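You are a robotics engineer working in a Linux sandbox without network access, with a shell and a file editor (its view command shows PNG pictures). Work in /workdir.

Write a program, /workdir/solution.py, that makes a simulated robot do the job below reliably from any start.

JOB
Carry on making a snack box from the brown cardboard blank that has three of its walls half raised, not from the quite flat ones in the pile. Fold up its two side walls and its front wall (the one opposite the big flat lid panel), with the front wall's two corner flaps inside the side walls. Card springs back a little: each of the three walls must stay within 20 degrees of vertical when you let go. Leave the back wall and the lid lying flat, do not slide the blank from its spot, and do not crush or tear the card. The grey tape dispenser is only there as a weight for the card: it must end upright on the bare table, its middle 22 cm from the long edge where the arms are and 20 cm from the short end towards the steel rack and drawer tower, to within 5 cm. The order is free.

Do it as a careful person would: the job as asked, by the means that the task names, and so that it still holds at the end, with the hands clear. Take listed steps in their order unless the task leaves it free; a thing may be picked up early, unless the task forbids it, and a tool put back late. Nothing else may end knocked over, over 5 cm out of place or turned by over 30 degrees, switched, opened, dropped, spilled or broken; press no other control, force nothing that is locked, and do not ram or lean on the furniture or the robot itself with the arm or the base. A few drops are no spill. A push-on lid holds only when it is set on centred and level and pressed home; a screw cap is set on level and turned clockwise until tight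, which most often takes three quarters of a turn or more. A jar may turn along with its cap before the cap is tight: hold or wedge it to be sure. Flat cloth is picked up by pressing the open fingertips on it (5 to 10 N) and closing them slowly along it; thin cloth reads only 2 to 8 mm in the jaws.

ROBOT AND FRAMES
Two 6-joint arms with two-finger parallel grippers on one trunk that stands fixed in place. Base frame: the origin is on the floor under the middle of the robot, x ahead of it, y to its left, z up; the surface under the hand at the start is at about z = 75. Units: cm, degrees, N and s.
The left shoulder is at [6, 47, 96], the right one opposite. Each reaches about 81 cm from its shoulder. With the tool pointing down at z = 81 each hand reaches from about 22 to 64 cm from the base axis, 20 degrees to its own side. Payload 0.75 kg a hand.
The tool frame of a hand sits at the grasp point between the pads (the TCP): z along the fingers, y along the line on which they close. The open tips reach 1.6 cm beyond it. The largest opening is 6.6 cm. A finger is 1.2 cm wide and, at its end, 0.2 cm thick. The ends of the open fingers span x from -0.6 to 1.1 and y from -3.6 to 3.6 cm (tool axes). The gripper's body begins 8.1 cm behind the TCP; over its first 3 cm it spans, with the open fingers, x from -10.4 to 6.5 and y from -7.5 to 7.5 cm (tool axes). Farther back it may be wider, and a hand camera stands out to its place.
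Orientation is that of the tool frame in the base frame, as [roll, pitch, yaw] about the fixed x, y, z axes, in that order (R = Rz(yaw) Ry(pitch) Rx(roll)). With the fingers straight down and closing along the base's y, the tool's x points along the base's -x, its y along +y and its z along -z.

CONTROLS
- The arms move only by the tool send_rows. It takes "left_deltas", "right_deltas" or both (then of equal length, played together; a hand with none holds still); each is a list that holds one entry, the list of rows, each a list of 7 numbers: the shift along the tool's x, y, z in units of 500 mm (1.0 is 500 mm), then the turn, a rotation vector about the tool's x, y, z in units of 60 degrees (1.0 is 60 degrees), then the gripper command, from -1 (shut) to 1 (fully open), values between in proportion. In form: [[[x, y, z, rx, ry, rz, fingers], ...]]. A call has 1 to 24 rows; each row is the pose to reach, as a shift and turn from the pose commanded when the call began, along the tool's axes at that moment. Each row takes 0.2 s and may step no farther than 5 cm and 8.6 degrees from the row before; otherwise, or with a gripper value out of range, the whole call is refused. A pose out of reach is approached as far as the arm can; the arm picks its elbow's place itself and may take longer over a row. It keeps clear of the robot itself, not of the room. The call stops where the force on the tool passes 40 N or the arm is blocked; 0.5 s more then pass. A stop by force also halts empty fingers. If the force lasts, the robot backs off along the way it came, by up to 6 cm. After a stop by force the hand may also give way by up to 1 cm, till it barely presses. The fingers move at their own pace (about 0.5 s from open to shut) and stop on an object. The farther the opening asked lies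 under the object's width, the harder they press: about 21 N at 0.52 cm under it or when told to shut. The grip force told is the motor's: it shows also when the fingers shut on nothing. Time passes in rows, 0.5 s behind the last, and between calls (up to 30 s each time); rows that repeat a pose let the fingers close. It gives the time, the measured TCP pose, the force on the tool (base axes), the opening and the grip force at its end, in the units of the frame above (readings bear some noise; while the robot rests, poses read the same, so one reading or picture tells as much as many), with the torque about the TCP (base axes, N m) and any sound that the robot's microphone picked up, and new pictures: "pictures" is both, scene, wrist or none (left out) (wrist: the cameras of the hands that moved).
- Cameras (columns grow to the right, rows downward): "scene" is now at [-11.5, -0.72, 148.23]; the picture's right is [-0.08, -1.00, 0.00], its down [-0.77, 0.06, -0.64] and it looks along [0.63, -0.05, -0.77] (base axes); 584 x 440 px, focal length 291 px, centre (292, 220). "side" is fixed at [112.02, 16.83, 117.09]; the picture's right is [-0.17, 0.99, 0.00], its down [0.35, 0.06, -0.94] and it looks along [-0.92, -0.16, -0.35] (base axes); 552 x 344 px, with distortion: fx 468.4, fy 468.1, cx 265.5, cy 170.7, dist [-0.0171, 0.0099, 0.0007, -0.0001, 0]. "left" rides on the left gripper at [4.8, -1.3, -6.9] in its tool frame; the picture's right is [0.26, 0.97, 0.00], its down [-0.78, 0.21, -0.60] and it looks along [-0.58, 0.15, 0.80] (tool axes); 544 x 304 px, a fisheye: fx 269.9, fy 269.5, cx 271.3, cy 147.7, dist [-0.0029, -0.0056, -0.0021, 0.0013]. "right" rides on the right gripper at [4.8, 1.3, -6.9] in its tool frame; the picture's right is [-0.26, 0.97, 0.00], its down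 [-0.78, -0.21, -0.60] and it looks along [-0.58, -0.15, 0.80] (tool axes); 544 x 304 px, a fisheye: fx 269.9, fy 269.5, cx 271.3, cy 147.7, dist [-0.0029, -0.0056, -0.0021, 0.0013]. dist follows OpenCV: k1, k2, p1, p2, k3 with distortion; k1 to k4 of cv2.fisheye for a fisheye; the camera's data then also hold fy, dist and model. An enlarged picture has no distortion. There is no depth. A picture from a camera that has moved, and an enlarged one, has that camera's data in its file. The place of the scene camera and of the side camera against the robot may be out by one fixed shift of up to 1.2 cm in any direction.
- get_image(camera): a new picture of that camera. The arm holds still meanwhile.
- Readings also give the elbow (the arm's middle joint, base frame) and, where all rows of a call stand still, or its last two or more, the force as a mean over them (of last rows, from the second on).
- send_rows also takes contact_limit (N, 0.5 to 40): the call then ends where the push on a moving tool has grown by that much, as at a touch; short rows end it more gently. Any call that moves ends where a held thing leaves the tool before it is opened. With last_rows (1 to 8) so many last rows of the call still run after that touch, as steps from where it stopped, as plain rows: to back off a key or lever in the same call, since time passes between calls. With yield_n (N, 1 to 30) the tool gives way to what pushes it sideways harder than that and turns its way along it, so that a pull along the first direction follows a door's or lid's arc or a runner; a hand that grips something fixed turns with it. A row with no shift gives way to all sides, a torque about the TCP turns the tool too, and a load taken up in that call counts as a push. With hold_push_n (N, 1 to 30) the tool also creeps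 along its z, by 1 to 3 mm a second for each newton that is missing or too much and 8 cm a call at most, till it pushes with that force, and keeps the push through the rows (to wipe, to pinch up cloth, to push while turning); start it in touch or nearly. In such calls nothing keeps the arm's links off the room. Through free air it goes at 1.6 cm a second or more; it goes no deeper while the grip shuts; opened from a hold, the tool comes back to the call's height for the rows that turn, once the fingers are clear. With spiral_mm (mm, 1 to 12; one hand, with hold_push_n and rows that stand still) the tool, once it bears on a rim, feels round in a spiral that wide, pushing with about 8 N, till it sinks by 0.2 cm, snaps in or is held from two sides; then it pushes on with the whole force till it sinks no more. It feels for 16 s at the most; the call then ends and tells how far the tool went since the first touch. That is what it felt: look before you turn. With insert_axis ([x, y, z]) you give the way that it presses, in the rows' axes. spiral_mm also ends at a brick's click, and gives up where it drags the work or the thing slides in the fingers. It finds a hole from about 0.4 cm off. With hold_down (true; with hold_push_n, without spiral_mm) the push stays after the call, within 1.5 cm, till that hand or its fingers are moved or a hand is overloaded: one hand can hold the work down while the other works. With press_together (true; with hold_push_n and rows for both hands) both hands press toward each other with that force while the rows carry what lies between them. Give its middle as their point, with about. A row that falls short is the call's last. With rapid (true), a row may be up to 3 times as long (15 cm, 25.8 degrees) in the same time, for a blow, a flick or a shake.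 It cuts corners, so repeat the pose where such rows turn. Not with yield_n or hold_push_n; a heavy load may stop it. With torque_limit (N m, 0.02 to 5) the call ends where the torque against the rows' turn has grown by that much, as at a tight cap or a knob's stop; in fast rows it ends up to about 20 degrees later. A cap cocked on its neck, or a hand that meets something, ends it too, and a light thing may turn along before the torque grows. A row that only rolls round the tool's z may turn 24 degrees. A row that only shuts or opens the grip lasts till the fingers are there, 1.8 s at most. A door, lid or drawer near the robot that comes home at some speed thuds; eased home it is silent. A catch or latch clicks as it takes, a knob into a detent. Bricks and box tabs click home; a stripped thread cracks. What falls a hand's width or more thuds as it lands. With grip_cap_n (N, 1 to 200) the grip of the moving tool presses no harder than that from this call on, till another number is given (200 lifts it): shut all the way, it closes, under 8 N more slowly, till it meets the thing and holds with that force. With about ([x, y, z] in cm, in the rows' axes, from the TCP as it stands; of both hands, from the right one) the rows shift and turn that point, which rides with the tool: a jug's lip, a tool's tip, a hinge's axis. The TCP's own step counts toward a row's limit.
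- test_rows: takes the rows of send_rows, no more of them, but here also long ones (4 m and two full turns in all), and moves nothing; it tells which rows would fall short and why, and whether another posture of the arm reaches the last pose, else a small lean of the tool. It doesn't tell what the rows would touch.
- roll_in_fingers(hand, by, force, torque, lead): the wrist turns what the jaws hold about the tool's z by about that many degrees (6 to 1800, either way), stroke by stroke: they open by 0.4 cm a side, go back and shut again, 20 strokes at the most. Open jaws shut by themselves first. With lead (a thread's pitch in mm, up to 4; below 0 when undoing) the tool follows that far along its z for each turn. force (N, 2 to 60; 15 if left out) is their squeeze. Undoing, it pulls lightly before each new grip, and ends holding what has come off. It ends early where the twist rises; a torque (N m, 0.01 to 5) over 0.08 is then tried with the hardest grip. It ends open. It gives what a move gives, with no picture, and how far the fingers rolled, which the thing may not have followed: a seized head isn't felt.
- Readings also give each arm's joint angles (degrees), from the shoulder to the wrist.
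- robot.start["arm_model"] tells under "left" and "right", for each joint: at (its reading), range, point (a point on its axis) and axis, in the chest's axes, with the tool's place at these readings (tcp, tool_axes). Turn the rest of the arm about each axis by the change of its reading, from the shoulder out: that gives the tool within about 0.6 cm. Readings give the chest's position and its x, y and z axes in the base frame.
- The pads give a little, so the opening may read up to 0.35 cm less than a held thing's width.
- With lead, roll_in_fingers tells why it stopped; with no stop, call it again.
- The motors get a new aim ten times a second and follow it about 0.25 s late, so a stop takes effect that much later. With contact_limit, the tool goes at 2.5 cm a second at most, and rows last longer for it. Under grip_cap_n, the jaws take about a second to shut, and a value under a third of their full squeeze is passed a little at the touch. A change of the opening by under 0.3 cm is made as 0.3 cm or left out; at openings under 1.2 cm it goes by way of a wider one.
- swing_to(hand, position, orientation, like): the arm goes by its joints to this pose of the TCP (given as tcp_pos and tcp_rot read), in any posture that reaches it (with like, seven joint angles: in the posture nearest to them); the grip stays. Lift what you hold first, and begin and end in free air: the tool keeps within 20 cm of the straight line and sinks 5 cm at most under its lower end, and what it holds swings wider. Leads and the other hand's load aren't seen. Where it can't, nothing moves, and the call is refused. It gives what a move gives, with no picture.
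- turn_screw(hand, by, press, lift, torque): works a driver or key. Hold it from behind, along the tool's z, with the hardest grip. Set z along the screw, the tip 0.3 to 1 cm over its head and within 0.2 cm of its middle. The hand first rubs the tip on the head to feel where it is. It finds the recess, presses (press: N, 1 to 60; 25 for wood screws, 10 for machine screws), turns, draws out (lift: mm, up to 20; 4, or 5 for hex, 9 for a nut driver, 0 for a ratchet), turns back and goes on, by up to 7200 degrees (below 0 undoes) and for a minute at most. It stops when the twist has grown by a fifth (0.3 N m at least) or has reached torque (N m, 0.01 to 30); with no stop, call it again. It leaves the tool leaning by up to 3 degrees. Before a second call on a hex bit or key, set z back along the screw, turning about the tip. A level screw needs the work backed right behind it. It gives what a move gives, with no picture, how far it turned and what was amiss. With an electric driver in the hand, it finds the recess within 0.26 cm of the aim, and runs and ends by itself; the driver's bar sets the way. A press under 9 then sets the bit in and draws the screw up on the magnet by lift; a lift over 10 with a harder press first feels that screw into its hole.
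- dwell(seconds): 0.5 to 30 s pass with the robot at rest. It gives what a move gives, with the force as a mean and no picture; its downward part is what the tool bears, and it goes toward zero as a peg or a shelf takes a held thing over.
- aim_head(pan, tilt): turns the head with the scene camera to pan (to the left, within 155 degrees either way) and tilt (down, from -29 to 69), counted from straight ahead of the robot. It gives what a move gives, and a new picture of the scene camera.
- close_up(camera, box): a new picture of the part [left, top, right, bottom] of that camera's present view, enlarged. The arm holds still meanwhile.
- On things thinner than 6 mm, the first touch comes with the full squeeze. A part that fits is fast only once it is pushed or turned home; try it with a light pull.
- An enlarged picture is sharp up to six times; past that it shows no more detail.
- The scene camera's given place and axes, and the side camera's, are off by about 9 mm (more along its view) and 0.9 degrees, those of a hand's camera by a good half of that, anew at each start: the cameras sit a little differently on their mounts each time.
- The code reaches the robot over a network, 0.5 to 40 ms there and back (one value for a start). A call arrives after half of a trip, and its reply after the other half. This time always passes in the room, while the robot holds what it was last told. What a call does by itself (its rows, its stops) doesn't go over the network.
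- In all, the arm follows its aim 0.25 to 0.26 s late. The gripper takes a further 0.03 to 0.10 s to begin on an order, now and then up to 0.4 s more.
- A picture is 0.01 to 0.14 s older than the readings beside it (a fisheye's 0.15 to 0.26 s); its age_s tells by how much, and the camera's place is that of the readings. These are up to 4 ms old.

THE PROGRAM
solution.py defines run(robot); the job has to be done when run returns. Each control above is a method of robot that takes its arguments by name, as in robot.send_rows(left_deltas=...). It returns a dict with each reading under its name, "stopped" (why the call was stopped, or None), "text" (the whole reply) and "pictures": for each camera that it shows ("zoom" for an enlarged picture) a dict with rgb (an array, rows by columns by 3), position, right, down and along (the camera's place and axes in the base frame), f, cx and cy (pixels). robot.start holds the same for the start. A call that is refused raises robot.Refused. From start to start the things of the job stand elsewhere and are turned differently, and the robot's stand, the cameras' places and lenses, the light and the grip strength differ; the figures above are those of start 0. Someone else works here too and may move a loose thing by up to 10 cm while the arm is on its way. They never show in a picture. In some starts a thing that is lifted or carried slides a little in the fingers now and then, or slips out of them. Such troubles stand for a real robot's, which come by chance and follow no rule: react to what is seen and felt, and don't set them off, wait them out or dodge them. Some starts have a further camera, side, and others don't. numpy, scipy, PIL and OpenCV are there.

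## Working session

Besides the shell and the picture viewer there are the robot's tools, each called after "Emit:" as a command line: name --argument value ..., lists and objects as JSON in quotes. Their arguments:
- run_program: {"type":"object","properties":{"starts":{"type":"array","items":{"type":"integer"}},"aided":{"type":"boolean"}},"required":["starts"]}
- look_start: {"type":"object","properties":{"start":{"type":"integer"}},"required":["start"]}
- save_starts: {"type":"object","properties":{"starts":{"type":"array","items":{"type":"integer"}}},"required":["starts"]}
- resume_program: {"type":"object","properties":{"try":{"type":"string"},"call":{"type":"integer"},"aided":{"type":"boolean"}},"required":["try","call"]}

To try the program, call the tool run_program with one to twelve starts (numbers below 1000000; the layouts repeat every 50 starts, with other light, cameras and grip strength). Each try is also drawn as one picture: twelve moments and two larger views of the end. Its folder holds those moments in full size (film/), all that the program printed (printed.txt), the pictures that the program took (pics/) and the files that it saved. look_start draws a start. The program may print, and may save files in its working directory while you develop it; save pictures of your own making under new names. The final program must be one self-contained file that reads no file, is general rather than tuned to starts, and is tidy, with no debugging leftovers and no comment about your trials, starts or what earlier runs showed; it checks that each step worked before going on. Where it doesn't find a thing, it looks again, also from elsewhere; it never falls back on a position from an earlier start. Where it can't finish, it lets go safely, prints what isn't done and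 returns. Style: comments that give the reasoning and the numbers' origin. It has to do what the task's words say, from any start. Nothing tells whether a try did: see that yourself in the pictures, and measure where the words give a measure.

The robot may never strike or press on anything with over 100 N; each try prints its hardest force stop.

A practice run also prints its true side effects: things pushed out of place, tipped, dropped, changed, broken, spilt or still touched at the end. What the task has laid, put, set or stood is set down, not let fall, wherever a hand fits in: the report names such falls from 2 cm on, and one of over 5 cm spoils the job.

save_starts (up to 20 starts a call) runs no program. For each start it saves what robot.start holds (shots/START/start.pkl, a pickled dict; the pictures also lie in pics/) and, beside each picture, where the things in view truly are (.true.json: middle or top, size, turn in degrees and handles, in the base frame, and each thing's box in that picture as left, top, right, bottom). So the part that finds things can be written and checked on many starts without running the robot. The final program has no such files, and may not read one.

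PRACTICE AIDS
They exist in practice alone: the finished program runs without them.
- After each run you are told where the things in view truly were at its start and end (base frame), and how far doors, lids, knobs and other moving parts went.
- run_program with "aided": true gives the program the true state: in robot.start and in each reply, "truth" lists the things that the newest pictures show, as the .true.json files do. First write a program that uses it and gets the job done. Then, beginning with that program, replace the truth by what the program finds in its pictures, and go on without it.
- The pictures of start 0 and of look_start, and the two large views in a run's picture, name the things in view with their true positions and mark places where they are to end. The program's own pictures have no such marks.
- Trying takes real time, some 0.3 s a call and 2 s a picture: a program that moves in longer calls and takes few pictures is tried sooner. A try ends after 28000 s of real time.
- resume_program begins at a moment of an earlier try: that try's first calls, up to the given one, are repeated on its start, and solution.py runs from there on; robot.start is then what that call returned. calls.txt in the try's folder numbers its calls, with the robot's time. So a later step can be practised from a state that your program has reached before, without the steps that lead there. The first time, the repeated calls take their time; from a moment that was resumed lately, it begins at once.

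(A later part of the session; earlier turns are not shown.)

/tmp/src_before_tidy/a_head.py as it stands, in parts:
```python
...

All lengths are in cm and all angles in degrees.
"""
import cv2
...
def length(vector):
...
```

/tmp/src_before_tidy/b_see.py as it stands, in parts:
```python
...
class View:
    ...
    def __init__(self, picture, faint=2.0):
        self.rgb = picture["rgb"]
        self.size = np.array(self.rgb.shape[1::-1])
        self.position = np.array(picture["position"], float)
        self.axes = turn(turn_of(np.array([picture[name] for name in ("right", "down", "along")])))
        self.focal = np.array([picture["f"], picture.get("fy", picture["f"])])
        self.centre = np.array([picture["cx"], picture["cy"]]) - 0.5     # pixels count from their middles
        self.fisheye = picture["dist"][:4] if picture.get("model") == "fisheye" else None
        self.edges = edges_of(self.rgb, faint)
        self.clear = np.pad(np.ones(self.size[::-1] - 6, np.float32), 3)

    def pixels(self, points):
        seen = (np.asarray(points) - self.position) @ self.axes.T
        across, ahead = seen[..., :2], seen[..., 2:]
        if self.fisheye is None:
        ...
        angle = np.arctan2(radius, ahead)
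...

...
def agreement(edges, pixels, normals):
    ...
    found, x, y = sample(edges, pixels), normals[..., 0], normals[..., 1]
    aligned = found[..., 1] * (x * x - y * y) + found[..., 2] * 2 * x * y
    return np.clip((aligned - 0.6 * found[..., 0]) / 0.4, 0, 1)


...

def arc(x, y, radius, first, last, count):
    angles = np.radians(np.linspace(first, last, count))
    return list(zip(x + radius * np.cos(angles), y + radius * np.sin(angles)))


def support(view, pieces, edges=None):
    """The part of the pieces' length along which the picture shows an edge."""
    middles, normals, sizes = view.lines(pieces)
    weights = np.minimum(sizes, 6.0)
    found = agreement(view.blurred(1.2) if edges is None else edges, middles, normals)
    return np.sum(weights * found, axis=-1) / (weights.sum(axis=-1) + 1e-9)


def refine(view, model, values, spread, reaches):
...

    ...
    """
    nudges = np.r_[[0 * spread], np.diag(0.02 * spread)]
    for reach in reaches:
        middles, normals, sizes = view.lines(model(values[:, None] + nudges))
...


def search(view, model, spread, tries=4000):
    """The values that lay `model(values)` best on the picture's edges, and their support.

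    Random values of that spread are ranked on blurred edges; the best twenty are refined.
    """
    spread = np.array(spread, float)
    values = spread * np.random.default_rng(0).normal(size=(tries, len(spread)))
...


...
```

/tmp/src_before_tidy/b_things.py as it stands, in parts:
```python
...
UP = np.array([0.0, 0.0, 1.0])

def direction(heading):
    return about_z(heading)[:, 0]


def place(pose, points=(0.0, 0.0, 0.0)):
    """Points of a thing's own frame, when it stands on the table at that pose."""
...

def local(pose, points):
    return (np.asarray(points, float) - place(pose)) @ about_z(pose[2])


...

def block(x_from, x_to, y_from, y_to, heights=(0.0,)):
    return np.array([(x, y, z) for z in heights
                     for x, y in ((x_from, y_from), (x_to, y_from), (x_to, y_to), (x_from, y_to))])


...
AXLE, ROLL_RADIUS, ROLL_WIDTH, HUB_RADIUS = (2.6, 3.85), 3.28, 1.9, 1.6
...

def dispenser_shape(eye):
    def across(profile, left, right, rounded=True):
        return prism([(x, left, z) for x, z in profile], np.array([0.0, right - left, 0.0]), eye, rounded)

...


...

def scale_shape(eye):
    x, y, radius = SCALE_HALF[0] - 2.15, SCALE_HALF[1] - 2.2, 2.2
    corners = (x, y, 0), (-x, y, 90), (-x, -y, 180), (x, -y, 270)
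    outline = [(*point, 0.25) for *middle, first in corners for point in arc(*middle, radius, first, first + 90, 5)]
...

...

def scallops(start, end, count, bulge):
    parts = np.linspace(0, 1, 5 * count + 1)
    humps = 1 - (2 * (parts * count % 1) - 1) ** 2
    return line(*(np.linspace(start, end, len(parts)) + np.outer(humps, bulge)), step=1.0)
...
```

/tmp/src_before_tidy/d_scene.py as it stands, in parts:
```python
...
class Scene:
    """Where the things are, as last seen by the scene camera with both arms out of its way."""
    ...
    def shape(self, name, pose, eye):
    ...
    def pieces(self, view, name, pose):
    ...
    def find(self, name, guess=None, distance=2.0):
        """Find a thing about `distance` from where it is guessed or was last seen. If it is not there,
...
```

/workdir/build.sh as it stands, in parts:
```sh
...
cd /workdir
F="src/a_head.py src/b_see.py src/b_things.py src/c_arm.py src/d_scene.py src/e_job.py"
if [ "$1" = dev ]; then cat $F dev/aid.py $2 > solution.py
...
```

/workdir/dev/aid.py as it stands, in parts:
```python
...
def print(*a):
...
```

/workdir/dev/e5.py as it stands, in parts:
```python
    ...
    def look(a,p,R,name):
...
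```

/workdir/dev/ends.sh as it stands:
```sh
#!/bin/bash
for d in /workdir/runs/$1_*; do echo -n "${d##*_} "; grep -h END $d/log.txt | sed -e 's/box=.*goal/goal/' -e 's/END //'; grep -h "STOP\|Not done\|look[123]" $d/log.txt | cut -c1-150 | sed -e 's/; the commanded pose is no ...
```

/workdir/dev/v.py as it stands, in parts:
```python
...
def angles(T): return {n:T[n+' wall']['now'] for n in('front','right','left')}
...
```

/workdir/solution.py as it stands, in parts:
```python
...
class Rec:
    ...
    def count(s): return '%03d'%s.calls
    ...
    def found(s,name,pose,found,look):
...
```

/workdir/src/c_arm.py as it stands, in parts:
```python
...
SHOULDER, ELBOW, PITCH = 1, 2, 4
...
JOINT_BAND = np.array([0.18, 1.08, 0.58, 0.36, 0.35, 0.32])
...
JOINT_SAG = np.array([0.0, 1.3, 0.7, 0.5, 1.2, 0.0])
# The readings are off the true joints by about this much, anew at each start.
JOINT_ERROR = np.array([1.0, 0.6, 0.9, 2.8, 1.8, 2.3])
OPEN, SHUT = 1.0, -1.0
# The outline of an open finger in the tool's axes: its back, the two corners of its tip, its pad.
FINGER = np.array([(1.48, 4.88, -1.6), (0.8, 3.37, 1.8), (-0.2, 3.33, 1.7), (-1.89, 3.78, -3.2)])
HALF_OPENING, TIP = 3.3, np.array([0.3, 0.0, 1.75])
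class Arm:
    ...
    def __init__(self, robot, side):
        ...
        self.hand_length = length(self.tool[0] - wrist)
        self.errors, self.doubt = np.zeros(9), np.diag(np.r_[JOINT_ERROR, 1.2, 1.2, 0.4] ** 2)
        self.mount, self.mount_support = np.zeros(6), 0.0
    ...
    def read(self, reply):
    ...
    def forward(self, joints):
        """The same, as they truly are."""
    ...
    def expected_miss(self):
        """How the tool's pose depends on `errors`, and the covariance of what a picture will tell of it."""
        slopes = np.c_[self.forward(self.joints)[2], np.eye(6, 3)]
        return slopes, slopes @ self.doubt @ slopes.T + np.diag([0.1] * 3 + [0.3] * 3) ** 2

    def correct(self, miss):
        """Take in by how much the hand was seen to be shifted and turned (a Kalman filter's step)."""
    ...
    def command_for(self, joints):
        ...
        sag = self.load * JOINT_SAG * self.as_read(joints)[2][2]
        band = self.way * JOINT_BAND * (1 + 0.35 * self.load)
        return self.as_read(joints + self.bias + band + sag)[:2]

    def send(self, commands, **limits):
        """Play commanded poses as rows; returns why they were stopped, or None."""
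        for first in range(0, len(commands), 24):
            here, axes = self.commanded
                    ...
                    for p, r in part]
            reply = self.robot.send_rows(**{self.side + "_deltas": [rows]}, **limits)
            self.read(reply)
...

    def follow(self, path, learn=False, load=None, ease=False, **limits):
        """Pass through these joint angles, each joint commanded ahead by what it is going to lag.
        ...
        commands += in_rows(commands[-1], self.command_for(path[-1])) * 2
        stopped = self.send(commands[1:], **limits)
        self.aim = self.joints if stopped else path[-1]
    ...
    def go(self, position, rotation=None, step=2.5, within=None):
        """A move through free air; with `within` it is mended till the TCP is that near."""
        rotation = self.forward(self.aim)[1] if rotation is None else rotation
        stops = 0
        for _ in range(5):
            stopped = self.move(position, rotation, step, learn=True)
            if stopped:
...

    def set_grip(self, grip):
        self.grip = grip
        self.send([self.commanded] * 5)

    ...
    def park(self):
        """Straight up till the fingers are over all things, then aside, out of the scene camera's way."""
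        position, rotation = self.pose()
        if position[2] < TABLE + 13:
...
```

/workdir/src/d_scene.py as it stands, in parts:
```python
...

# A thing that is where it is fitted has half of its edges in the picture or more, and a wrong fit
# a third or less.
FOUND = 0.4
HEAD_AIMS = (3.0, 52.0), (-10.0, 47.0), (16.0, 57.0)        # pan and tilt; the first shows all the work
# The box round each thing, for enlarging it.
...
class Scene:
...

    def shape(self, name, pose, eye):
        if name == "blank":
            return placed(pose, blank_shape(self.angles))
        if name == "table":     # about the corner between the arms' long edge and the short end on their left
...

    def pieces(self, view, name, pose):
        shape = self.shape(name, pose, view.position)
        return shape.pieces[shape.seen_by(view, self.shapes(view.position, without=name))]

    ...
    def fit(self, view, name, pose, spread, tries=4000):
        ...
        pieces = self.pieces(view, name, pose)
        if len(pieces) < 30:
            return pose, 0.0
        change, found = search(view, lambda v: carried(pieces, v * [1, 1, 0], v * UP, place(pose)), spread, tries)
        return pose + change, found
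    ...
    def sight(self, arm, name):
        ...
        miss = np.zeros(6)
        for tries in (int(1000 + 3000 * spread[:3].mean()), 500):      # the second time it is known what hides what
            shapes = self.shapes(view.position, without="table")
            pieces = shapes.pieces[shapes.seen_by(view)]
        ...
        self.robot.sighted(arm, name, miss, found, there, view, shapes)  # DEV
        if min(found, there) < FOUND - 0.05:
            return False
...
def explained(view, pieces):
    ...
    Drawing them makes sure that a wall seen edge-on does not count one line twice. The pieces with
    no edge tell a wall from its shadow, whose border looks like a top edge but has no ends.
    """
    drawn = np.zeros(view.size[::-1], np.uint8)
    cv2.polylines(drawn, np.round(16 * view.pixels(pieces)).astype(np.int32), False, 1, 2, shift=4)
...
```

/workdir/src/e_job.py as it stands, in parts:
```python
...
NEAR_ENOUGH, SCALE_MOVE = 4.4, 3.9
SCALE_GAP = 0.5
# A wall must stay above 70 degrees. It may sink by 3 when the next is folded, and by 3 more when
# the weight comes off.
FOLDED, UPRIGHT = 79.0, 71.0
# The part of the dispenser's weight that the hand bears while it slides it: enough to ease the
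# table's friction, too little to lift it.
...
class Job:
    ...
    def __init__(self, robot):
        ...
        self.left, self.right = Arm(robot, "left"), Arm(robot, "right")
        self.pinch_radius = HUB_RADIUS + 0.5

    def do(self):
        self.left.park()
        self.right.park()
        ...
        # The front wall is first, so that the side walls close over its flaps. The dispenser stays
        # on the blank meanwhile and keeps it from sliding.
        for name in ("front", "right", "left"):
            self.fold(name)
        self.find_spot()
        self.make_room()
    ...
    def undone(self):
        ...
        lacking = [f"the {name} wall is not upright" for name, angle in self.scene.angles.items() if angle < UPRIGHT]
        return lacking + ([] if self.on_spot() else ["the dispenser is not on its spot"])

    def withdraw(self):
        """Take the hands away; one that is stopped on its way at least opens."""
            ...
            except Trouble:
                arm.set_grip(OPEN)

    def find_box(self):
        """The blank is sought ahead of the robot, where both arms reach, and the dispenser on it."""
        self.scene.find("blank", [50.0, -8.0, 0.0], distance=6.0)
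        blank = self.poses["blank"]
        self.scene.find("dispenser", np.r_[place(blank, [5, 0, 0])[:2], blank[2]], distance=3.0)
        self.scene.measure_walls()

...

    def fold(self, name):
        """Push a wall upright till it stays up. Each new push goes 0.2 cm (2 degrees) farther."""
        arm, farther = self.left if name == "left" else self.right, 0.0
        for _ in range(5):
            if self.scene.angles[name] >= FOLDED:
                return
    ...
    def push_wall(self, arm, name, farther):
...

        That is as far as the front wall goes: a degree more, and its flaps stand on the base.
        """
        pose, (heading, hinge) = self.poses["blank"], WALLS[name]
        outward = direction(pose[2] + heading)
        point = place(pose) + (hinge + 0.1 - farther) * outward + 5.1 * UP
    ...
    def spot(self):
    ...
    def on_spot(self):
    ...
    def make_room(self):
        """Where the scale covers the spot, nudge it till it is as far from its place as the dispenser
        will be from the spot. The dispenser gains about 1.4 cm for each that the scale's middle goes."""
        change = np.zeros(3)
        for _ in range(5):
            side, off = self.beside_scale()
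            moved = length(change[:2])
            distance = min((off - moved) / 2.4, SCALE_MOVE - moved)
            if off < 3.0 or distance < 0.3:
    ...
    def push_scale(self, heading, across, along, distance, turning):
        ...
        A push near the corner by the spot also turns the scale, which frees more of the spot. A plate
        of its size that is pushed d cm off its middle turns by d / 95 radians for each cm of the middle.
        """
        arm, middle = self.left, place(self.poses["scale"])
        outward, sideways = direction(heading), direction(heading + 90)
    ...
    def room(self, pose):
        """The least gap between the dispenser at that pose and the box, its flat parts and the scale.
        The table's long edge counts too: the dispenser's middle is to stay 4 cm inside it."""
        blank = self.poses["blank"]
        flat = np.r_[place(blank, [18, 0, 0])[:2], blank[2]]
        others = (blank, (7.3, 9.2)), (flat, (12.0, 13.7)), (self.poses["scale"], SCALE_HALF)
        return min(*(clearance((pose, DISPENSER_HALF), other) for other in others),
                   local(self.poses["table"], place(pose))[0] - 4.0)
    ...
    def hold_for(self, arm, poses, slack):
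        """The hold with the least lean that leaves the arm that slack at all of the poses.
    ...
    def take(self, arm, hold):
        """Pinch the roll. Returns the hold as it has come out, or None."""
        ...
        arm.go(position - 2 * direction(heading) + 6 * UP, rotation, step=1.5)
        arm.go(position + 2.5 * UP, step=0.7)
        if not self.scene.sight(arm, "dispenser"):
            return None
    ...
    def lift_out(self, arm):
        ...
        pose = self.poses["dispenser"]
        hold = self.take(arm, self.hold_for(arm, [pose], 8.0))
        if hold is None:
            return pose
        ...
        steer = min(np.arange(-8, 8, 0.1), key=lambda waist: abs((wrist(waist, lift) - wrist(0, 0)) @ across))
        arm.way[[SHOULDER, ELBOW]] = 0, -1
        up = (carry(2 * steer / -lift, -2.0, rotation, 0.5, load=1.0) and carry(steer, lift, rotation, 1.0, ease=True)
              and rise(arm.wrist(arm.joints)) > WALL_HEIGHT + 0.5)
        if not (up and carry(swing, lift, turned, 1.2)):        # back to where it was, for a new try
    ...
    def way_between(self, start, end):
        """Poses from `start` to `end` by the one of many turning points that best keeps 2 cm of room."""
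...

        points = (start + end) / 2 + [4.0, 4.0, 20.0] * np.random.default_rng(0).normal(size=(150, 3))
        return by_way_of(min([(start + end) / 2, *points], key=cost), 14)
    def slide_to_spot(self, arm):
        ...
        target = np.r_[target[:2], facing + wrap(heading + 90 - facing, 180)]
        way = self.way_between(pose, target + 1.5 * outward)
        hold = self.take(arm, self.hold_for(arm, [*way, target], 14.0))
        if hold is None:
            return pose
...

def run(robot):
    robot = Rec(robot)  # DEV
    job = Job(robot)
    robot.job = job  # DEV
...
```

Emit:
run_program --starts '[24]' --aided true

```text
start 24: the program ran to its end; ended at 246 s after 145 calls; force stops 0; side effects: none; picture: runs/026_start24/film.png
truly, at the start (base frame, cm): left wall middle [53.0, 4.9, 77.7], turned to 54.9 degrees (shut 90.0, open 0.0); right wall middle [53.0, -14.9, 77.7], turned to 54.8 degrees (shut 90.0, open 0.0); front wall middle [45.0, -5.0, 77.9], turned to 54.8 degrees (shut 90.0, open 0.0); tape dispenser middle [59.0, -5.0, 78.7], turned 0.0 degrees; packing table's front top [43.0, 7.0, 75.0], turned -90.0 degrees; front right corner flap middle [47.4, -12.8, 79.6], turned to 90.0 degrees (shut 90.0, open 0.0); front right locking tongue middle [49.5, -15.5, 78.6], turned to -0.0 degrees (shut 25.0, open 0.0); back right locking tongue middle [56.5, -15.5, 78.6], turned to -0.0 degrees (shut 25.0, open 0.0); front left corner flap middle [47.4, 2.8, 79.6], turned to 90.0 degrees (shut 90.0, open 0.0); half-folded box middle [53.0, -5.0, 75.0], turned 180.0 degrees; kitchen scale tare button middle [47.3, 19.5, 76.9], slid to -0.0 (shut 0.0, open 0.2); front left locking tongue middle [49.5, 5.5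, 78.6], turned to -0.0 degrees (shut 25.0, open 0.0); back right corner flap middle [62.3, -15.5, 75.1], turned to 0.1 degrees (shut 90.0, open 0.0); back left locking tongue middle [56.5, 5.5, 78.6], turned to -0.0 degrees (shut 25.0, open 0.0); back wall middle [62.5, -5.0, 75.0], turned to 0.0 degrees (shut 90.0, open 0.0); kitchen scale middle [55.9, 25.0, 75.9], turned -90.0 degrees
truly, at the end (base frame, cm): left wall middle [53.1, 3.8, 78.3], turned to 80.3 degrees (shut 90.0, open 0.0); right wall middle [53.0, -13.4, 78.3], turned to 79.4 degrees (shut 90.0, open 0.0); front wall middle [46.5, -4.7, 78.5], turned to 81.2 degrees (shut 90.0, open 0.0); tape dispenser middle [49.4, 17.7, 78.6], turned 165.0 degrees; packing table's front top [43.0, 7.0, 75.0], turned -90.0 degrees; kitchen scale tare button middle [46.8, 25.2, 76.9], slid to -0.0 (shut 0.0, open 0.2); kitchen scale middle [56.5, 28.2, 75.9], turned -105.0 degrees; front right locking tongue middle [49.5, -13.6, 79.4], turned to -0.0 degrees (shut 25.0, open 0.0); front right corner flap middle [49.3, -12.6, 78.9], turned to 90.0 degrees (shut 90.0, open 0.0); back right locking tongue middle [56.5, -13.6, 79.4], turned to -0.0 degrees (shut 25.0, open 0.0)
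truly, parts that move: left wall turns from 90 (shut) to 0 (open) degrees: 54.9 at the start, 54.8 to 89.4 on the way, 80.3 at the end; right wall turns from 90 (shut) to 0 (open) degrees: 54.8 at the start, 54.8 to 89.2 on the way, 79.4 at the end; front wall turns from 90 (shut) to 0 (open) degrees: 54.8 at the start, 54.8 to 89.7 on the way, 81.2 at the end; front right corner flap turns from 90 (shut) to 0 (open) degrees: 90 at the start, 90 to 90 on the way, 90 at the end; front right locking tongue turns from 25 (shut) to 0 (open) degrees: -0 at the start, -0 to -0 on the way, -0 at the end; back right locking tongue turns from 25 (shut) to 0 (open) degrees: -0 at the start, -0 to -0 on the way, -0 at the end; front left corner flap turns from 90 (shut) to 0 (open) degrees: 90 at the start, 90 to 90 on the way, 90 at the end; kitchen scale tare button slides from 0 (shut) to 2 (open) mm: -0 at the start, -0 to -0 on the way, -0 at the end
```

```bash
cd /workdir && dev/ends.sh 026; sed -n '/shut miss/,$p' runs/026_start24/log.txt | sed -e 's/ scale=.*//' | cut -c1-200 | head -40
```

```text
start24 t=244 calls 145 stops 0 Fmax 31 pitch 24 seen [81.0, 80.0, 80.0] F=81.2 R=79.4 L=80.3 goal 3.35 scale 3.26/-15 box 0.20
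[73] shut miss [0.17 0.08 0.02] lean 60 slack 5.3 F 12 gap 1.89 F=81.5 R=79.9 L=80.9 box=[53.0,-4.9,75.0],180.0,0 disp=[59.0,-4.9,78.7],0.0,0
[74] stage [59.92 -5.48 82.07] lean 60 slack 4.9 F 16 gap 1.89 F=81.5 R=79.9 L=80.8 box=[53.0,-4.9,75.1],180.0,0 disp=[59.5,-4.9,79.4],-1.0,0
[77] stage [62.47 -5.22 86.72] lean 61 slack 3.3 F 23 gap 0.00 F=81.3 R=79.8 L=80.8 box=[53.0,-4.9,75.0],180.0,0 disp=[61.8,-4.8,78.7],-1.0,0
[77] stage [62.47 -5.22 86.72] lean 61 slack 3.3 F 23 gap 0.00 F=81.3 R=79.8 L=80.8 box=[53.0,-4.9,75.0],180.0,0 disp=[61.8,-4.8,78.7],-1.0,0
[77] stage [62.47 -5.22 86.72] lean 61 slack 3.3 F 23 gap 0.00 F=81.3 R=79.8 L=80.8 box=[53.0,-4.9,75.0],180.0,0 disp=[61.8,-4.8,78.7],-1.0,0
[78] down [62.47 -5.31 86.72] lean 60 slack 3.3 F 6 gap 0.00 F=81.3 R=79.8 L=80.8 box=[53.0,-4.9,75.0],180.0,0 disp=[61.8,-4.8,78.7],-1.0,0
[83] found dispenser look0 0.58 [62.43 -5.34  0.34] err [ 0.02 -0.    0.21]
[85] found scale look0 0.70 [ 56.33  27.31 -14.24] err [-0.12 -0.25 -0.38]
[87] sight right dispenser miss [-0.   -0.    0.05  0.1   0.05  0.04] sup 0.52 0.53 mount 0.67 sd [0.2  0.22 0.22]
[90] sight right dispenser miss [ 0.01  0.   -0.06  0.06 -0.16 -0.13] sup 0.53 0.55 mount 0.67 sd [0.19 0.23 0.23]
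[95] shut miss [0.02 0.12 0.08] lean 60 slack 3.3 F 14 gap 1.89 F=81.3 R=79.4 L=80.3 box=[53.0,-4.8,75.0],180.0,0 disp=[61.8,-4.7,78.7],-1.0,0
[96] stage [62.69 -5.33 82.57] lean 60 slack 2.9 F 19 gap 1.89 F=81.2 R=79.4 L=80.3 box=[53.0,-4.8,75.1],180.0,0 disp=[62.5,-4.8,79.8],-1.0,1
[97] stage [65.73 -5.55 90.07] lean 59 slack 0.9 F 17 gap 1.89 F=81.2 R=79.4 L=80.3 box=[53.0,-4.8,75.1],180.0,0 disp=[65.5,-5.2,87.3],-1.0,0
[99] stage [37.34 19.82 90.95] lean 59 slack 0.7 F 15 gap 1.89 F=81.2 R=79.4 L=80.3 box=[53.0,-4.8,75.1],180.0,0 disp=[37.2,21.1,88.4],91.0,0
[100] stage [36.24 18.01 82.27] lean 59 slack 3.0 F 24 gap 1.89 F=81.2 R=79.4 L=80.3 box=[53.0,-4.8,75.1],180.0,0 disp=[36.1,19.4,79.8],90.0,0
[101] stage [35.93 17.62 81.11] lean 60 slack 3.5 F 31 gap 1.89 F=81.2 R=79.4 L=80.3 box=[53.0,-4.8,75.1],180.0,0 disp=[35.7,19.0,78.6],91.0,0
[102] down [35.94 17.61 81.12] lean 60 slack 3.5 F 21 gap 1.89 F=81.2 R=79.4 L=80.3 box=[53.0,-4.8,75.1],180.0,0 disp=[35.7,19.0,78.6],91.0,0
[108] found dispenser look0 0.67 [35.9  17.93 91.73] err [ 0.06 -0.02 -0.41]
[110] found scale look0 0.71 [ 56.33  27.3  -14.3 ] err [-0.12 -0.25 -0.43]
[112] sight left dispenser miss [-0.26 -0.21  0.13 -0.08 -0.4   0.3 ] sup 0.55 0.57 mount 0.79 sd [0.23 0.23 0.2 ]
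[115] sight left dispenser miss [-0.21 -0.09 -0.11  0.07 -0.86  0.23] sup 0.32 0.07 mount 0.79 sd [0.21 0.19 0.19]
[119] found dispenser look0 0.67 [38.23 22.82 94.87] err [-0.01  0.03 -0.26]
[121] found scale look0 0.70 [ 56.34  27.3  -14.29] err [-0.12 -0.25 -0.43]
[123] sight left dispenser miss [ 0.37  0.16 -0.4  -0.55 -0.15 -0.53] sup 0.60 0.63 mount 0.79 sd [0.22 0.2  0.18]
[126] sight left dispenser miss [ 0.12 -0.06 -0.08 -0.61 -0.04 -0.34] sup 0.58 0.59 mount 0.79 sd [0.21 0.19 0.19]
[129] shut miss [0.12 0.14 0.02] lean 20 slack 24.5 F 14 gap 1.89 F=81.2 R=79.4 L=80.3 box=[53.0,-4.8,75.1],180.0,0 disp=[38.2,23.8,78.6],94.0,0
[132] slid [ 48.48  14.83 164.91] [47.69 15.14 81.99] lean 20 slack 14.8 F 23 gap 1.89 F=81.2 R=79.4 L=80.3 box=[53.0,-4.8,75.1],180.0,0 disp=[48.4,15.8,78.6],163.0,1
[133] slid [ 49.09  15.99 165.2 ] [48.27 16.35 82.02] lean 20 slack 15.3 F 22 gap 1.89 F=81.2 R=79.4 L=80.3 box=[53.0,-4.8,75.1],180.0,0 disp=[49.0,16.9,78.7],164.0,1
[134] slid [ 49.63  16.95 166.33] [48.78 17.28 82.02] lean 20 slack 15.4 F 18 gap 1.89 F=81.2 R=79.4 L=80.3 box=[53.0,-4.8,75.1],180.0,0 disp=[49.6,17.9,78.7],165.0,1
[134] target [ 49.33  16.81 165.71] [48.78 17.28 82.02] lean 20 slack 15.4 F 18 gap 1.89 F=81.2 R=79.4 L=80.3 box=[53.0,-4.8,75.1],180.0,0 disp=[49.6,17.9,78.7],165.0,1
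[135] down [48.76 17.28 82.02] lean 21 slack 15.5 F 10 gap 1.89 F=81.2 R=79.4 L=80.3 box=[53.0,-4.8,75.1],180.0,0 disp=[49.5,17.9,78.7],165.0,1
[141] found dispenser look0 0.57 [ 49.52  16.84 166.05] err [-0.04 -0.08 -0.09]
[143] found scale look0 0.71 [ 56.34  27.33 -14.22] err [-0.11 -0.22 -0.36]
[145] found blank look0 0.65 [53.61 -5.49  0.83] err [ 0.    0.02 -0.3 ]
Done.
END t=244 calls 145 stops 0 Fmax 31 pitch 24 seen [81.0, 80.0, 80.0] F=81.2 R=79.4 L=80.3 box=[53.0,-4.8,75.1],180.0,0 disp=[49.4,17.7,78.6],165.0,0
```

```bash
cd /workdir && python3 - <<'EOF'
import glob,re,numpy as np,collections
F=collections.defaultdict(list);S=collections.defaultdict(list);E=collections.defaultdict(list)
for f in sorted(glob.glob('runs/01[89]*/log.txt')+glob.glob('runs/02*/log.txt')):
    for l in open(f):
        m=re.search(r'found (\w+) look(\d) ([\d.]+)',l)
        if m:
            F[m[1]].append((float(m[3]),f[5:-8]))
            e=re.search(r'err \[(.*?)\]',l)
            if e and float(m[3])>0.4: E[m[1]].append(np.hypot(*np.array(e[1].split(),float)[:2]))
        m=re.search(r'sight (\w+) (\w+) miss .* sup ([\d.]+) ([\d.]+) mount ([\d.]+)',l)
        if m: S[m[1]+' '+m[2]].append((min(float(m[3]),float(m[4])),float(m[3]),float(m[4]),f[5:-8]))
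for k,v in F.items(): print(k,len(v),'median',np.median([a for a,_ in v]),sorted(v)[:4],'maxerr %.2f'%max(E[k]))
for k,v in S.items():
    v=sorted(v); print(k,len(v),'median',np.median([a[0] for a in v]),'rejected',[a[:3] for a in v if a[0]<0.35],'\n    lowest ok',[a for a in v if a[0]>=0.35][:4])
EOF
```

```text
blank 150 median 0.62 [(0.51, '019_start0'), (0.51, '019_start16'), (0.51, '023_start16'), (0.52, '019_start0')] maxerr 0.10
dispenser 170 median 0.6 [(0.17, '023_start16'), (0.5, '019_start0'), (0.5, '019_start0'), (0.5, '019_start0')] maxerr 0.16
table 25 median 0.72 [(0.61, '019_start13'), (0.62, '025_start83'), (0.63, '025_start67'), (0.68, '019_start0')] maxerr 0.25
scale 105 median 0.67 [(0.58, '019_start46'), (0.58, '019_start46'), (0.59, '019_start46'), (0.59, '025_start61')] maxerr 0.28
right blank 50 median 0.54 rejected [] 
    lowest ok [(0.45, 0.45, 0.47, '019_start9'), (0.47, 0.5, 0.47, '019_start9'), (0.49, 0.49, 0.53, '019_start46'), (0.5, 0.5, 0.53, '025_start60')]
left blank 27 median 0.51 rejected [] 
    lowest ok [(0.4, 0.44, 0.4, '023_start16'), (0.41, 0.46, 0.41, '019_start16'), (0.44, 0.47, 0.44, '019_start5'), (0.45, 0.51, 0.45, '019_start46')]
left scale 13 median 0.6 rejected [] 
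    lowest ok [(0.5, 0.5, 0.73, '025_start68'), (0.53, 0.53, 0.74, '025_start78'), (0.54, 0.54, 0.73, '019_start20'), (0.54, 0.54, 0.76, '019_start41')]
right dispenser 72 median 0.53 rejected [(0.0, 0.06, 0.0), (0.0, 0.06, 0.0), (0.0, 0.06, 0.0), (0.0, 0.09, 0.0), (0.0, 0.09, 0.0), (0.0, 0.09, 0.0), (0.0, 0.1, 0.0), (0.03, 0.1, 0.03), (0.27, 0.33, 0.27), (0.29, 0.32, 0.29), (0.3, 0.32, 0.3), (0.31, 0.31, 0.32), (0.31, 0.32, 0.31), (0.32, 0.32, 0.32), (0.32, 0.35, 0.32), (0.32, 0.35, 0.32)] 
    lowest ok [(0.4, 0.42, 0.4, '019_start35'), (0.45, 0.47, 0.45, '024_start24'), (0.47, 0.47, 0.49, '026_start24'), (0.47, 0.47, 0.54, '019_start0')]
left dispenser 62 median 0.545 rejected [(0.05, 0.29, 0.05), (0.07, 0.32, 0.07), (0.12, 0.38, 0.12), (0.17, 0.43, 0.17), (0.24, 0.42, 0.24), (0.24, 0.46, 0.24), (0.32, 0.42, 0.32), (0.34, 0.43, 0.34)] 
    lowest ok [(0.4, 0.44, 0.4, '019_start16'), (0.42, 0.42, 0.52, '019_start35'), (0.44, 0.44, 0.61, '019_start46'), (0.46, 0.46, 0.55, '019_start46')]
```

```bash
cd /workdir && grep -H -B3 -A3 "sight left dispenser.* 0.3[24] mount\|sight left dispenser.* 0.24 mount" runs/01[89]*/log.txt runs/02*/log.txt | sed -e 's/runs.//; s/.log.txt//; s/ mount.*//' | cut -c1-150 | grep -v scale
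```

```text
019_start16-[112] down [34.1  17.71 88.43] lean 26 slack 22.2 F 17 gap 1.88 F=82.1 R=80.3 L=80.4 box=[53.0,-15.0,75.1],180.0,0 disp=[32.3,15.8,84.2],9
019_start16-[117] found dispenser look0 0.62 [32.67 18.26 93.09] err [ 0.16 -0.02 -0.11]
019_start16:[122] sight left dispenser miss [ 0.12 -0.13  0.18  0.22 -0.14  0.24] sup 0.42 0.32
019_start16:[124] sight left dispenser miss [ 0.09 -0.13  0.15  0.24 -0.14  0.2 ] sup 0.43 0.34
019_start16-[127] found dispenser look0 0.62 [32.67 18.26 93.06] err [ 0.16 -0.02 -0.13]
019_start16:[132] sight left dispenser miss [-0.18 -0.18  0.36  0.43 -0.33  0.41] sup 0.46 0.24
019_start16-[134] sight left dispenser miss [-0.05 -0.18  0.24  0.23 -0.13  0.38] sup 0.43 0.17
019_start16-[137] found dispenser look0 0.62 [32.67 18.26 93.06] err [ 0.16 -0.02 -0.13]
--
023_start16-[84] down [37.11  8.63 81.72] lean 35 slack 8.2 F 4 gap 1.88 F=81.5 R=80.7 L=80.9 box=[53.0,-15.0,75.1],180.0,0 disp=[36.0,6.9,78.6],90.0,
023_start16-[90] found dispenser look0 0.65 [37.1   8.16 90.53] err [0.13 0.05 0.42]
023_start16:[94] sight left dispenser miss [ 0.19 -0.04  0.09 -0.09  0.24  0.01] sup 0.42 0.24
023_start16-[96] sight left dispenser miss [ 0.33 -0.13 -0.31 -0.39 -0.28 -0.13] sup 0.38 0.12
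023_start16-[99] found dispenser look0 0.17 [31.36  3.47 90.2 ] err [-6.03  5.06  0.09]
023_start16-[101] found dispenser look1 0.63 [37.54 -1.56 90.17] err [0.15 0.04 0.05]
```

```bash
cd /workdir && python3 - <<'EOF'
def edit(p,pairs):
    s=open(p).read()
    for a,b in pairs:
        assert s.count(a)==1,(p,s.count(a),a)
        s=s.replace(a,b)
    open(p,'w').write(s)

edit('src/a_head.py',[('''All lengths are in cm and all angles in degrees.
''','''The cameras give no depth, so each thing is found by laying a model of its edges on a picture.
The scene camera tells where the things are and how far the walls stand up. Before each touch the
hand's own camera tells where the hand truly is among them, since its readings are a centimetre off.
The joints are soft and sticky, so all moves are planned in joint angles and commanded ahead.

All lengths are in cm and all angles in degrees.
''')])

edit('src/b_see.py',[
('''        self.clear = np.pad(np.ones(self.size[::-1] - 6, np.float32), 3)
''','''        self.clear = np.pad(np.ones(self.size[::-1] - 6, np.float32), 3)    # the filters spoil the outer 3 pixels
'''),
('''    def pixels(self, points):
''','''    def pixels(self, points):
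        """Where these points appear in the picture, through a plain lens or OpenCV's fisheye."""
'''),
('''    aligned = found[..., 1] * (x * x - y * y) + found[..., 2] * 2 * x * y
    return np.clip((aligned - 0.6 * found[..., 0]) / 0.4, 0, 1)
''','''    aligned = found[..., 1] * (x * x - y * y) + found[..., 2] * 2 * x * y
    return np.clip((aligned - 0.6 * found[..., 0]) / 0.4, 0, 1)     # 0.6 is the cosine of twice that angle
'''),
('''def arc(x, y, radius, first, last, count):
''','''def arc(x, y, radius, first, last, count):
    """Points on a circle, from the angle `first` to `last`."""
'''),
('''    """The part of the pieces' length along which the picture shows an edge."""
''','''    """The part of the pieces' length along which the picture shows an edge.

    No piece counts for more than 6 pixels, lest what is near the camera outweigh all the rest.
    """
'''),
('''    nudges = np.r_[[0 * spread], np.diag(0.02 * spread)]
''','''    nudges = np.r_[[0 * spread], np.diag(0.02 * spread)]        # small steps, for the slopes
'''),
('''    Random values of that spread are ranked on blurred edges; the best twenty are refined.
''','''    Random values of that spread are ranked on blurred edges; the best twenty are refined.
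    Of two that fit alike, the one nearer to zero wins.
'''),
])

edit('src/b_things.py',[
('''def direction(heading):
''','''def direction(heading):
    """The level unit vector with that heading."""
'''),
('''def local(pose, points):
''','''def local(pose, points):
    """The reverse of `place`."""
'''),
('''def block(x_from, x_to, y_from, y_to, heights=(0.0,)):
''','''def block(x_from, x_to, y_from, y_to, heights=(0.0,)):
    """The corners of a rectangle, at each of the heights."""
'''),
('''def dispenser_shape(eye):
''','''def dispenser_shape(eye):
    """Two cheeks, the tower and floor between them, the roll on its hub, and the tape to the cutter."""
'''),
('''def scale_shape(eye):
''','''def scale_shape(eye):
    """A plate with round corners, a button and a display."""
'''),
('''def scallops(start, end, count, bulge):
''','''def scallops(start, end, count, bulge):
    """The wavy border of the lid's skirts."""
'''),
])

edit('src/c_arm.py',[
('''# The readings are off the true joints by about this much, anew at each start.
JOINT_ERROR = np.array([1.0, 0.6, 0.9, 2.8, 1.8, 2.3])
''','''# The readings are off the true joints by about this much, as measured with the hand cameras;
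# the scene camera's place is off by up to 1.2 cm, of which `Scene.level` takes out most of the height.
JOINT_ERROR, FRAME_ERROR = np.array([1.0, 0.6, 0.9, 2.8, 1.8, 2.3]), np.array([1.2, 1.2, 0.4])
'''),
('np.diag(np.r_[JOINT_ERROR, 1.2, 1.2, 0.4] ** 2)','np.diag(np.r_[JOINT_ERROR, FRAME_ERROR] ** 2)'),
('''# The outline of an open finger in the tool's axes: its back, the two corners of its tip, its pad.
''','''# The outline of an open finger in the tool's axes, measured in the hand cameras' pictures: its back,
# the two corners of its tip, its pad. TIP is the point between the two fingers' tips.
'''),
('''        """How the tool's pose depends on `errors`, and the covariance of what a picture will tell of it."""
''','''        """How the tool's pose depends on `errors`, and the covariance of what a picture will tell of it.

        One picture places the hand to about 0.1 cm and 0.3 degrees.
        """
'''),
('''        band = self.way * JOINT_BAND * (1 + 0.35 * self.load)
''','''        band = self.way * JOINT_BAND * (1 + 0.35 * self.load)      # friction grows by a third under the load
'''),
('''        """Play commanded poses as rows; returns why they were stopped, or None."""
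''','''        """Play commanded poses as rows, 24 a call, in their units of 50 cm and 60 degrees.

        Returns why they were stopped, or None.
        """
'''),
('''    def send(self, commands, **limits):''','''    def send(self, commands):'''),
('''[rows]}, **limits)''','''[rows]})'''),
('''ease=False, **limits):''','''ease=False):'''),
('''commands[1:], **limits)''','''commands[1:])'''),
('''        """A move through free air; with `within` it is mended till the TCP is that near."""
''','''        """A move through free air; with `within` it is mended till the TCP is that near.

        The joints' friction alone may read as a force that stops it, so only the third stop counts.
        """
'''),
('''    def set_grip(self, grip):
''','''    def set_grip(self, grip):
        """Open or shut the fingers on the spot; five rows give them twice the time that they need."""
'''),
('''        """Straight up till the fingers are over all things, then aside, out of the scene camera's way."""
''','''        """Up till the fingers are over all things, then aside, out of the scene camera's way.

        Nothing near the work is 8 cm high. A stretched arm also draws in as it rises, to stay in reach.
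        """
'''),
])

edit('src/d_scene.py',[
('''    def shape(self, name, pose, eye):
''','''    def shape(self, name, pose, eye):
        """The named thing at that pose, for a camera at `eye`."""
'''),
('''    def pieces(self, view, name, pose):
''','''    def pieces(self, view, name, pose):
        """The edges of a thing at that pose that the view can show, with the other things in place."""
'''),
('''        if len(pieces) < 30:
            return pose, 0.0
''','''        if len(pieces) < FEWEST_PIECES:
            return pose, 0.0
'''),
('''            if len(pieces) < 30:
                return False
''','''            if len(pieces) < FEWEST_PIECES:
                return False
'''),
('''# A thing that is where it is fitted has half of its edges in the picture or more, and a wrong fit
# a third or less.
FOUND = 0.4
''','''# A right fit has half of its edges in the picture or more (in a hand camera's, two fifths); chance
# gives a wrong one up to a third. A fit needs some 15 cm of edge to mean anything.
FOUND, FOUND_BY_HAND, FEWEST_PIECES = 0.4, 0.35, 30
'''),
('FOUND - 0.05','FOUND_BY_HAND'),
('''        for tries in (int(1000 + 3000 * spread[:3].mean()), 500):      # the second time it is known what hides what
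''','''        # A wide search first; then a narrow one, for which it is better known what hides what.
        for tries in (int(1000 + 3000 * spread[:3].mean()), 500):
'''),
('''    no edge tell a wall from its shadow, whose border looks like a top edge but has no ends.
''','''    no edge tell a wall from its shadow, whose border looks like a top edge but has no ends.
    The 0.1 is what the grain alone gives a pixel.
'''),
])

edit('src/e_job.py',[
('''# A wall must stay above 70 degrees. It may sink by 3 when the next is folded, and by 3 more when
# the weight comes off.
FOLDED, UPRIGHT = 79.0, 71.0
''','''# A wall must stay above 70 degrees, and is measured to one. Pushed upright, it springs back to about 81.
# It may sink by 3 when the next is folded, and by 3 more when the weight comes off.
FOLDED, SETTLED, UPRIGHT = 79.0, 75.0, 71.0
'''),
('''SCALE_GAP = 0.5
''','''SCALE_GAP = 0.5     # between the two: twice what the scale's place is measured to
'''),
('''        self.pinch_radius = HUB_RADIUS + 0.5

    def do(self):
''','''        self.pinch_radius = HUB_RADIUS + 0.5        # the hub stands out of the roll's faces
        self.blank_spot = None

    def do(self):
'''),
('''        # on the blank meanwhile and keeps it from sliding.
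        for name in ("front", "right", "left"):
            self.fold(name)
''','''        # on the blank meanwhile and keeps it from sliding. The second round mends what has sunk.
        for least in (FOLDED, SETTLED):
            for name in ("front", "right", "left"):
                self.fold(name, least)
'''),
('''        return lacking + ([] if self.on_spot() else ["the dispenser is not on its spot"])
''','''        if self.blank_spot is not None and length(place(self.poses["blank"]) - self.blank_spot) > 2.0:
            lacking.append("the blank is more than 2 cm off its spot")
        if not self.on_spot():
            lacking.append("the dispenser is not on its spot")
        return lacking
'''),
('''        blank = self.poses["blank"]
        self.scene.find("dispenser", np.r_''','''        blank = self.poses["blank"]
        self.blank_spot = place(blank)
        self.scene.find("dispenser", np.r_'''),
('''    def fold(self, name):
        """Push a wall upright till it stays up. Each new push goes 0.2 cm (2 degrees) farther."""
''','''    def fold(self, name, least):
        """Push a wall upright till it stays at `least` degrees. Each new push goes 0.2 cm (2 degrees) farther."""
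'''),
('''self.scene.angles[name] >= FOLDED:''','''self.scene.angles[name] >= least:'''),
('''        That is as far as the front wall goes: a degree more, and its flaps stand on the base.
''','''        That is as far as the front wall goes: a degree more, and its flaps stand on the base.
        The half-raised wall overhangs by 4 cm, so they come down 6.5 cm out. They lean inwards by
        25 degrees or more, which keeps all but their tips off the card.
'''),
('''        will be from the spot. The dispenser gains about 1.4 cm for each that the scale's middle goes."""
''','''        will be from the spot. The dispenser gains about 1.4 cm for each that the scale's middle goes.

        If the dispenser can come within 3 cm as it is, the scale is left alone. The pushes stop
        turning it at 20 degrees, of the 30 allowed.
        """
'''),
('''        of its size that is pushed d cm off its middle turns by d / 95 radians for each cm of the middle.
''','''        of its size that is pushed d cm off its middle turns by d / 95 radians for each cm of the middle.
        The fingers keep 1 cm from where the corner's rounding begins.
'''),
('''        """The least gap between the dispenser at that pose and the box, its flat parts and the scale.
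        The table's long edge counts too: the dispenser's middle is to stay 4 cm inside it."""
''','''        """The least gap between the dispenser at that pose and the box, its flat parts and the scale.

        The box is its base with the 1.2 cm by which the folded walls lean out. The table's long edge
        counts too: the dispenser's middle is to stay 4 cm inside it.
        """
'''),
('''        hold = self.take(arm, self.hold_for(arm, [pose], 8.0))
''','''        hold = self.take(arm, self.hold_for(arm, [pose], 8.0))      # the lift uses up some 5 cm of that slack
'''),
('''        hold = self.take(arm, self.hold_for(arm, [*way, target], 14.0))
''','''        # With 14 cm of slack the joints' friction and the table's stay under the 40 N that stop the arm.
        hold = self.take(arm, self.hold_for(arm, [*way, target], 14.0))
'''),
('''        way = self.way_between(pose, target + 1.5 * outward)
''','''        way = self.way_between(pose, target + 1.5 * outward)        # short of the scale, so as not to bump it
'''),
('''        arm.go(position + 2.5 * UP, step=0.7)
''','''        arm.go(position + 2.5 * UP, step=0.7)       # just over the roll: a last look, in case it has been moved
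'''),
('''        arm.way[[SHOULDER, ELBOW]] = 0, -1
''','''        arm.way[[SHOULDER, ELBOW]] = 0, -1
        # The weight is taken over in the first 2 degrees (1 cm), and the last 3 are gone down slowly.
'''),
('''        arm.set_grip(OPEN)
        arm.follow(arm.arc(arm.aim[:3] - [0, 4, 4], arm.forward(arm.aim)[1], 1.0))
''','''        arm.set_grip(OPEN)
        # Shoulder and elbow together raise the hand by some 6 cm, and can do so at any reach.
        arm.follow(arm.arc(arm.aim[:3] - [0, 4, 4], arm.forward(arm.aim)[1], 1.0))
'''),
('''        points = (start + end) / 2 +''','''        # They are scattered round the middle of the straight way, by 4 cm and 20 degrees.
        points = (start + end) / 2 +'''),
('''def run(robot):
''','''def run(robot):
    """Do the job. Trouble can only come up while the hands are empty, so they may simply withdraw."""
'''),
])
EOF
./build.sh final && awk 'length>120{print FILENAME": "FNR": "length}' solution.py; python3 -m pyflakes solution.py 2>&1 | head; python3 - <<'EOF'
import ast,re,collections
s=open('/workdir/solution.py').read(); t=ast.parse(s)
used=collections.Counter([n.id for n in ast.walk(t) if isinstance(n,ast.Name) and isinstance(n.ctx,ast.Load)]+[n.attr for n in ast.walk(t) if isinstance(n,ast.Attribute) and isinstance(n.ctx,ast.Load)])
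for n in ast.walk(t):
    if isinstance(n,(ast.FunctionDef,ast.ClassDef)) and not used[n.name] and not n.name.startswith('__'): print('unused def',n.name)
    if isinstance(n,ast.Name) and isinstance(n.ctx,ast.Store) and not used[n.id] and n.id!='_': print('unused name',n.id,n.lineno)
    if isinstance(n,ast.Attribute) and isinstance(n.ctx,ast.Store) and not used[n.attr]: print('unused attr',n.attr,n.lineno)
for f in ast.walk(t):
    if isinstance(f,ast.FunctionDef):
        loads={n.id for n in ast.walk(f) if isinstance(n,ast.Name) and isinstance(n.ctx,ast.Load)}
        for a in [x.arg for x in f.args.args]+[n.id for n in ast.walk(f) if isinstance(n,ast.Name) and isinstance(n.ctx,ast.Store)]:
            if a not in loads and a not in('_','self'): print('unused local',f.name,a)
print(sorted(set(re.findall(r'robot\.(\w+)',s))), 'DEV' in s, 'truth' in s, 'open(' in s)
EOF
```

```text
1231 solution.py
python3.13: No module named pyflakes
unused def run
['Refused', 'aim_head', 'close_up', 'get_image', 'send_rows', 'start'] False False False
```

```bash
cd /workdir && cp solution.py /tmp/final_v1.py && python3 -c "
import random
r=random.Random(2026); L=list(range(50)); r.shuffle(L)
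print([50*r.randrange(4,19000)+l for l in L]); print(L)"
```

```text
[595837, 755623, 691979, 148774, 653572, 908613, 816866, 190992, 697230, 829804, 804727, 652519, 859751, 423996, 688267, 924252, 785348, 840618, 848861, 41758, 943112, 368094, 211560, 80275, 857434, 168271, 703733, 770343, 233503, 790095, 375259, 200149, 748605, 769250, 894165, 411428, 917381, 658990, 504236, 898276, 822535, 784839, 658788, 709714, 332006, 482541, 440997, 15382, 54420, 245707]
[37, 23, 29, 24, 22, 13, 16, 42, 30, 4, 27, 19, 1, 46, 17, 2, 48, 18, 11, 8, 12, 44, 10, 25, 34, 21, 33, 43, 3, 45, 9, 49, 5, 0, 15, 28, 31, 40, 36, 26, 35, 39, 38, 14, 6, 41, 47, 32, 20, 7]
```

Emit:
run_program --starts '[7302]'

```text
start 7302: the program ran to its end; ended at 212 s after 117 calls; force stops 0; side effects: none; picture: runs/027_start7302/film.png
truly, at the start (base frame, cm): left wall middle [48.0, -0.1, 77.7], turned to 55.2 degrees (shut 90.0, open 0.0); right wall middle [48.0, -19.9, 77.7], turned to 54.9 degrees (shut 90.0, open 0.0); front wall middle [40.0, -10.0, 77.9], turned to 55.2 degrees (shut 90.0, open 0.0); tape dispenser middle [54.0, -10.0, 78.7], turned 0.0 degrees; packing table's front top [38.0, 2.0, 75.0], turned -90.0 degrees; kitchen scale tare button middle [40.7, 14.5, 76.9], slid to -0.0 (shut 0.0, open 0.2); front left corner flap middle [42.4, -2.2, 79.6], turned to 90.0 degrees (shut 90.0, open 0.0); front left locking tongue middle [44.5, 0.5, 78.7], turned to -0.0 degrees (shut 25.0, open 0.0); front right corner flap middle [42.4, -17.8, 79.6], turned to 90.0 degrees (shut 90.0, open 0.0); front right locking tongue middle [44.5, -20.5, 78.6], turned to -0.0 degrees (shut 25.0, open 0.0); kitchen scale middle [49.3, 20.0, 75.9], turned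 -90.0 degrees; back right locking tongue middle [51.5, -20.5, 78.6], turned to -0.0 degrees (shut 25.0, open 0.0); half-folded box middle [48.0, -10.0, 75.0], turned 180.0 degrees; back left corner flap middle [57.3, 0.5, 75.1], turned to 0.1 degrees (shut 90.0, open 0.0); back right corner flap middle [57.3, -20.5, 75.3], turned to 5.0 degrees (shut 90.0, open 0.0); back wall middle [57.5, -10.0, 75.0], turned to 0.0 degrees (shut 90.0, open 0.0)
truly, at the end (base frame, cm): left wall middle [48.0, -1.5, 78.3], turned to 80.8 degrees (shut 90.0, open 0.0); right wall middle [48.0, -18.5, 78.3], turned to 81.2 degrees (shut 90.0, open 0.0); front wall middle [41.5, -10.0, 78.5], turned to 81.7 degrees (shut 90.0, open 0.0); tape dispenser middle [44.6, 12.2, 78.6], turned 165.0 degrees; packing table's front top [38.0, 2.0, 75.0], turned -90.0 degrees; kitchen scale tare button middle [40.5, 19.9, 76.9], slid to -0.0 (shut 0.0, open 0.2); front right locking tongue middle [44.5, -18.7, 79.4], turned to -0.0 degrees (shut 25.0, open 0.0); kitchen scale middle [50.2, 23.0, 75.9], turned -105.0 degrees; front right corner flap middle [44.4, -17.8, 78.9], turned to 90.0 degrees (shut 90.0, open 0.0); back right locking tongue middle [51.5, -18.7, 79.4], turned to -0.0 degrees (shut 25.0, open 0.0); back right corner flap middle [57.3, -20.5, 75.2], turned to 4.1 degrees (shut 90.0, open 0.0); half-folded box middle [48.0, -10.0, 75.1], turned 180.0 degrees
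truly, parts that move: left wall turns from 90 (shut) to 0 (open) degrees: 55.2 at the start, 55.1 to 89.8 on the way, 80.8 at the end; right wall turns from 90 (shut) to 0 (open) degrees: 54.9 at the start, 54.9 to 90.3 on the way, 81.2 at the end; front wall turns from 90 (shut) to 0 (open) degrees: 55.2 at the start, 55.2 to 90.1 on the way, 81.7 at the end; kitchen scale tare button slides from 0 (shut) to 2 (open) mm: -0 at the start, -0 to -0 on the way, -0 at the end; front left corner flap turns from 90 (shut) to 0 (open) degrees: 90 at the start, 90 to 90 on the way, 90 at the end; front left locking tongue turns from 25 (shut) to 0 (open) degrees: -0 at the start, -0 to -0 on the way, -0 at the end; front right corner flap turns from 90 (shut) to 0 (open) degrees: 90 at the start, 90 to 90 on the way, 90 at the end; front right locking tongue turns from 25 (shut) to 0 (open) degrees: -0 at the start, -0 to -0 on the way, -0 at the end
Done.
```

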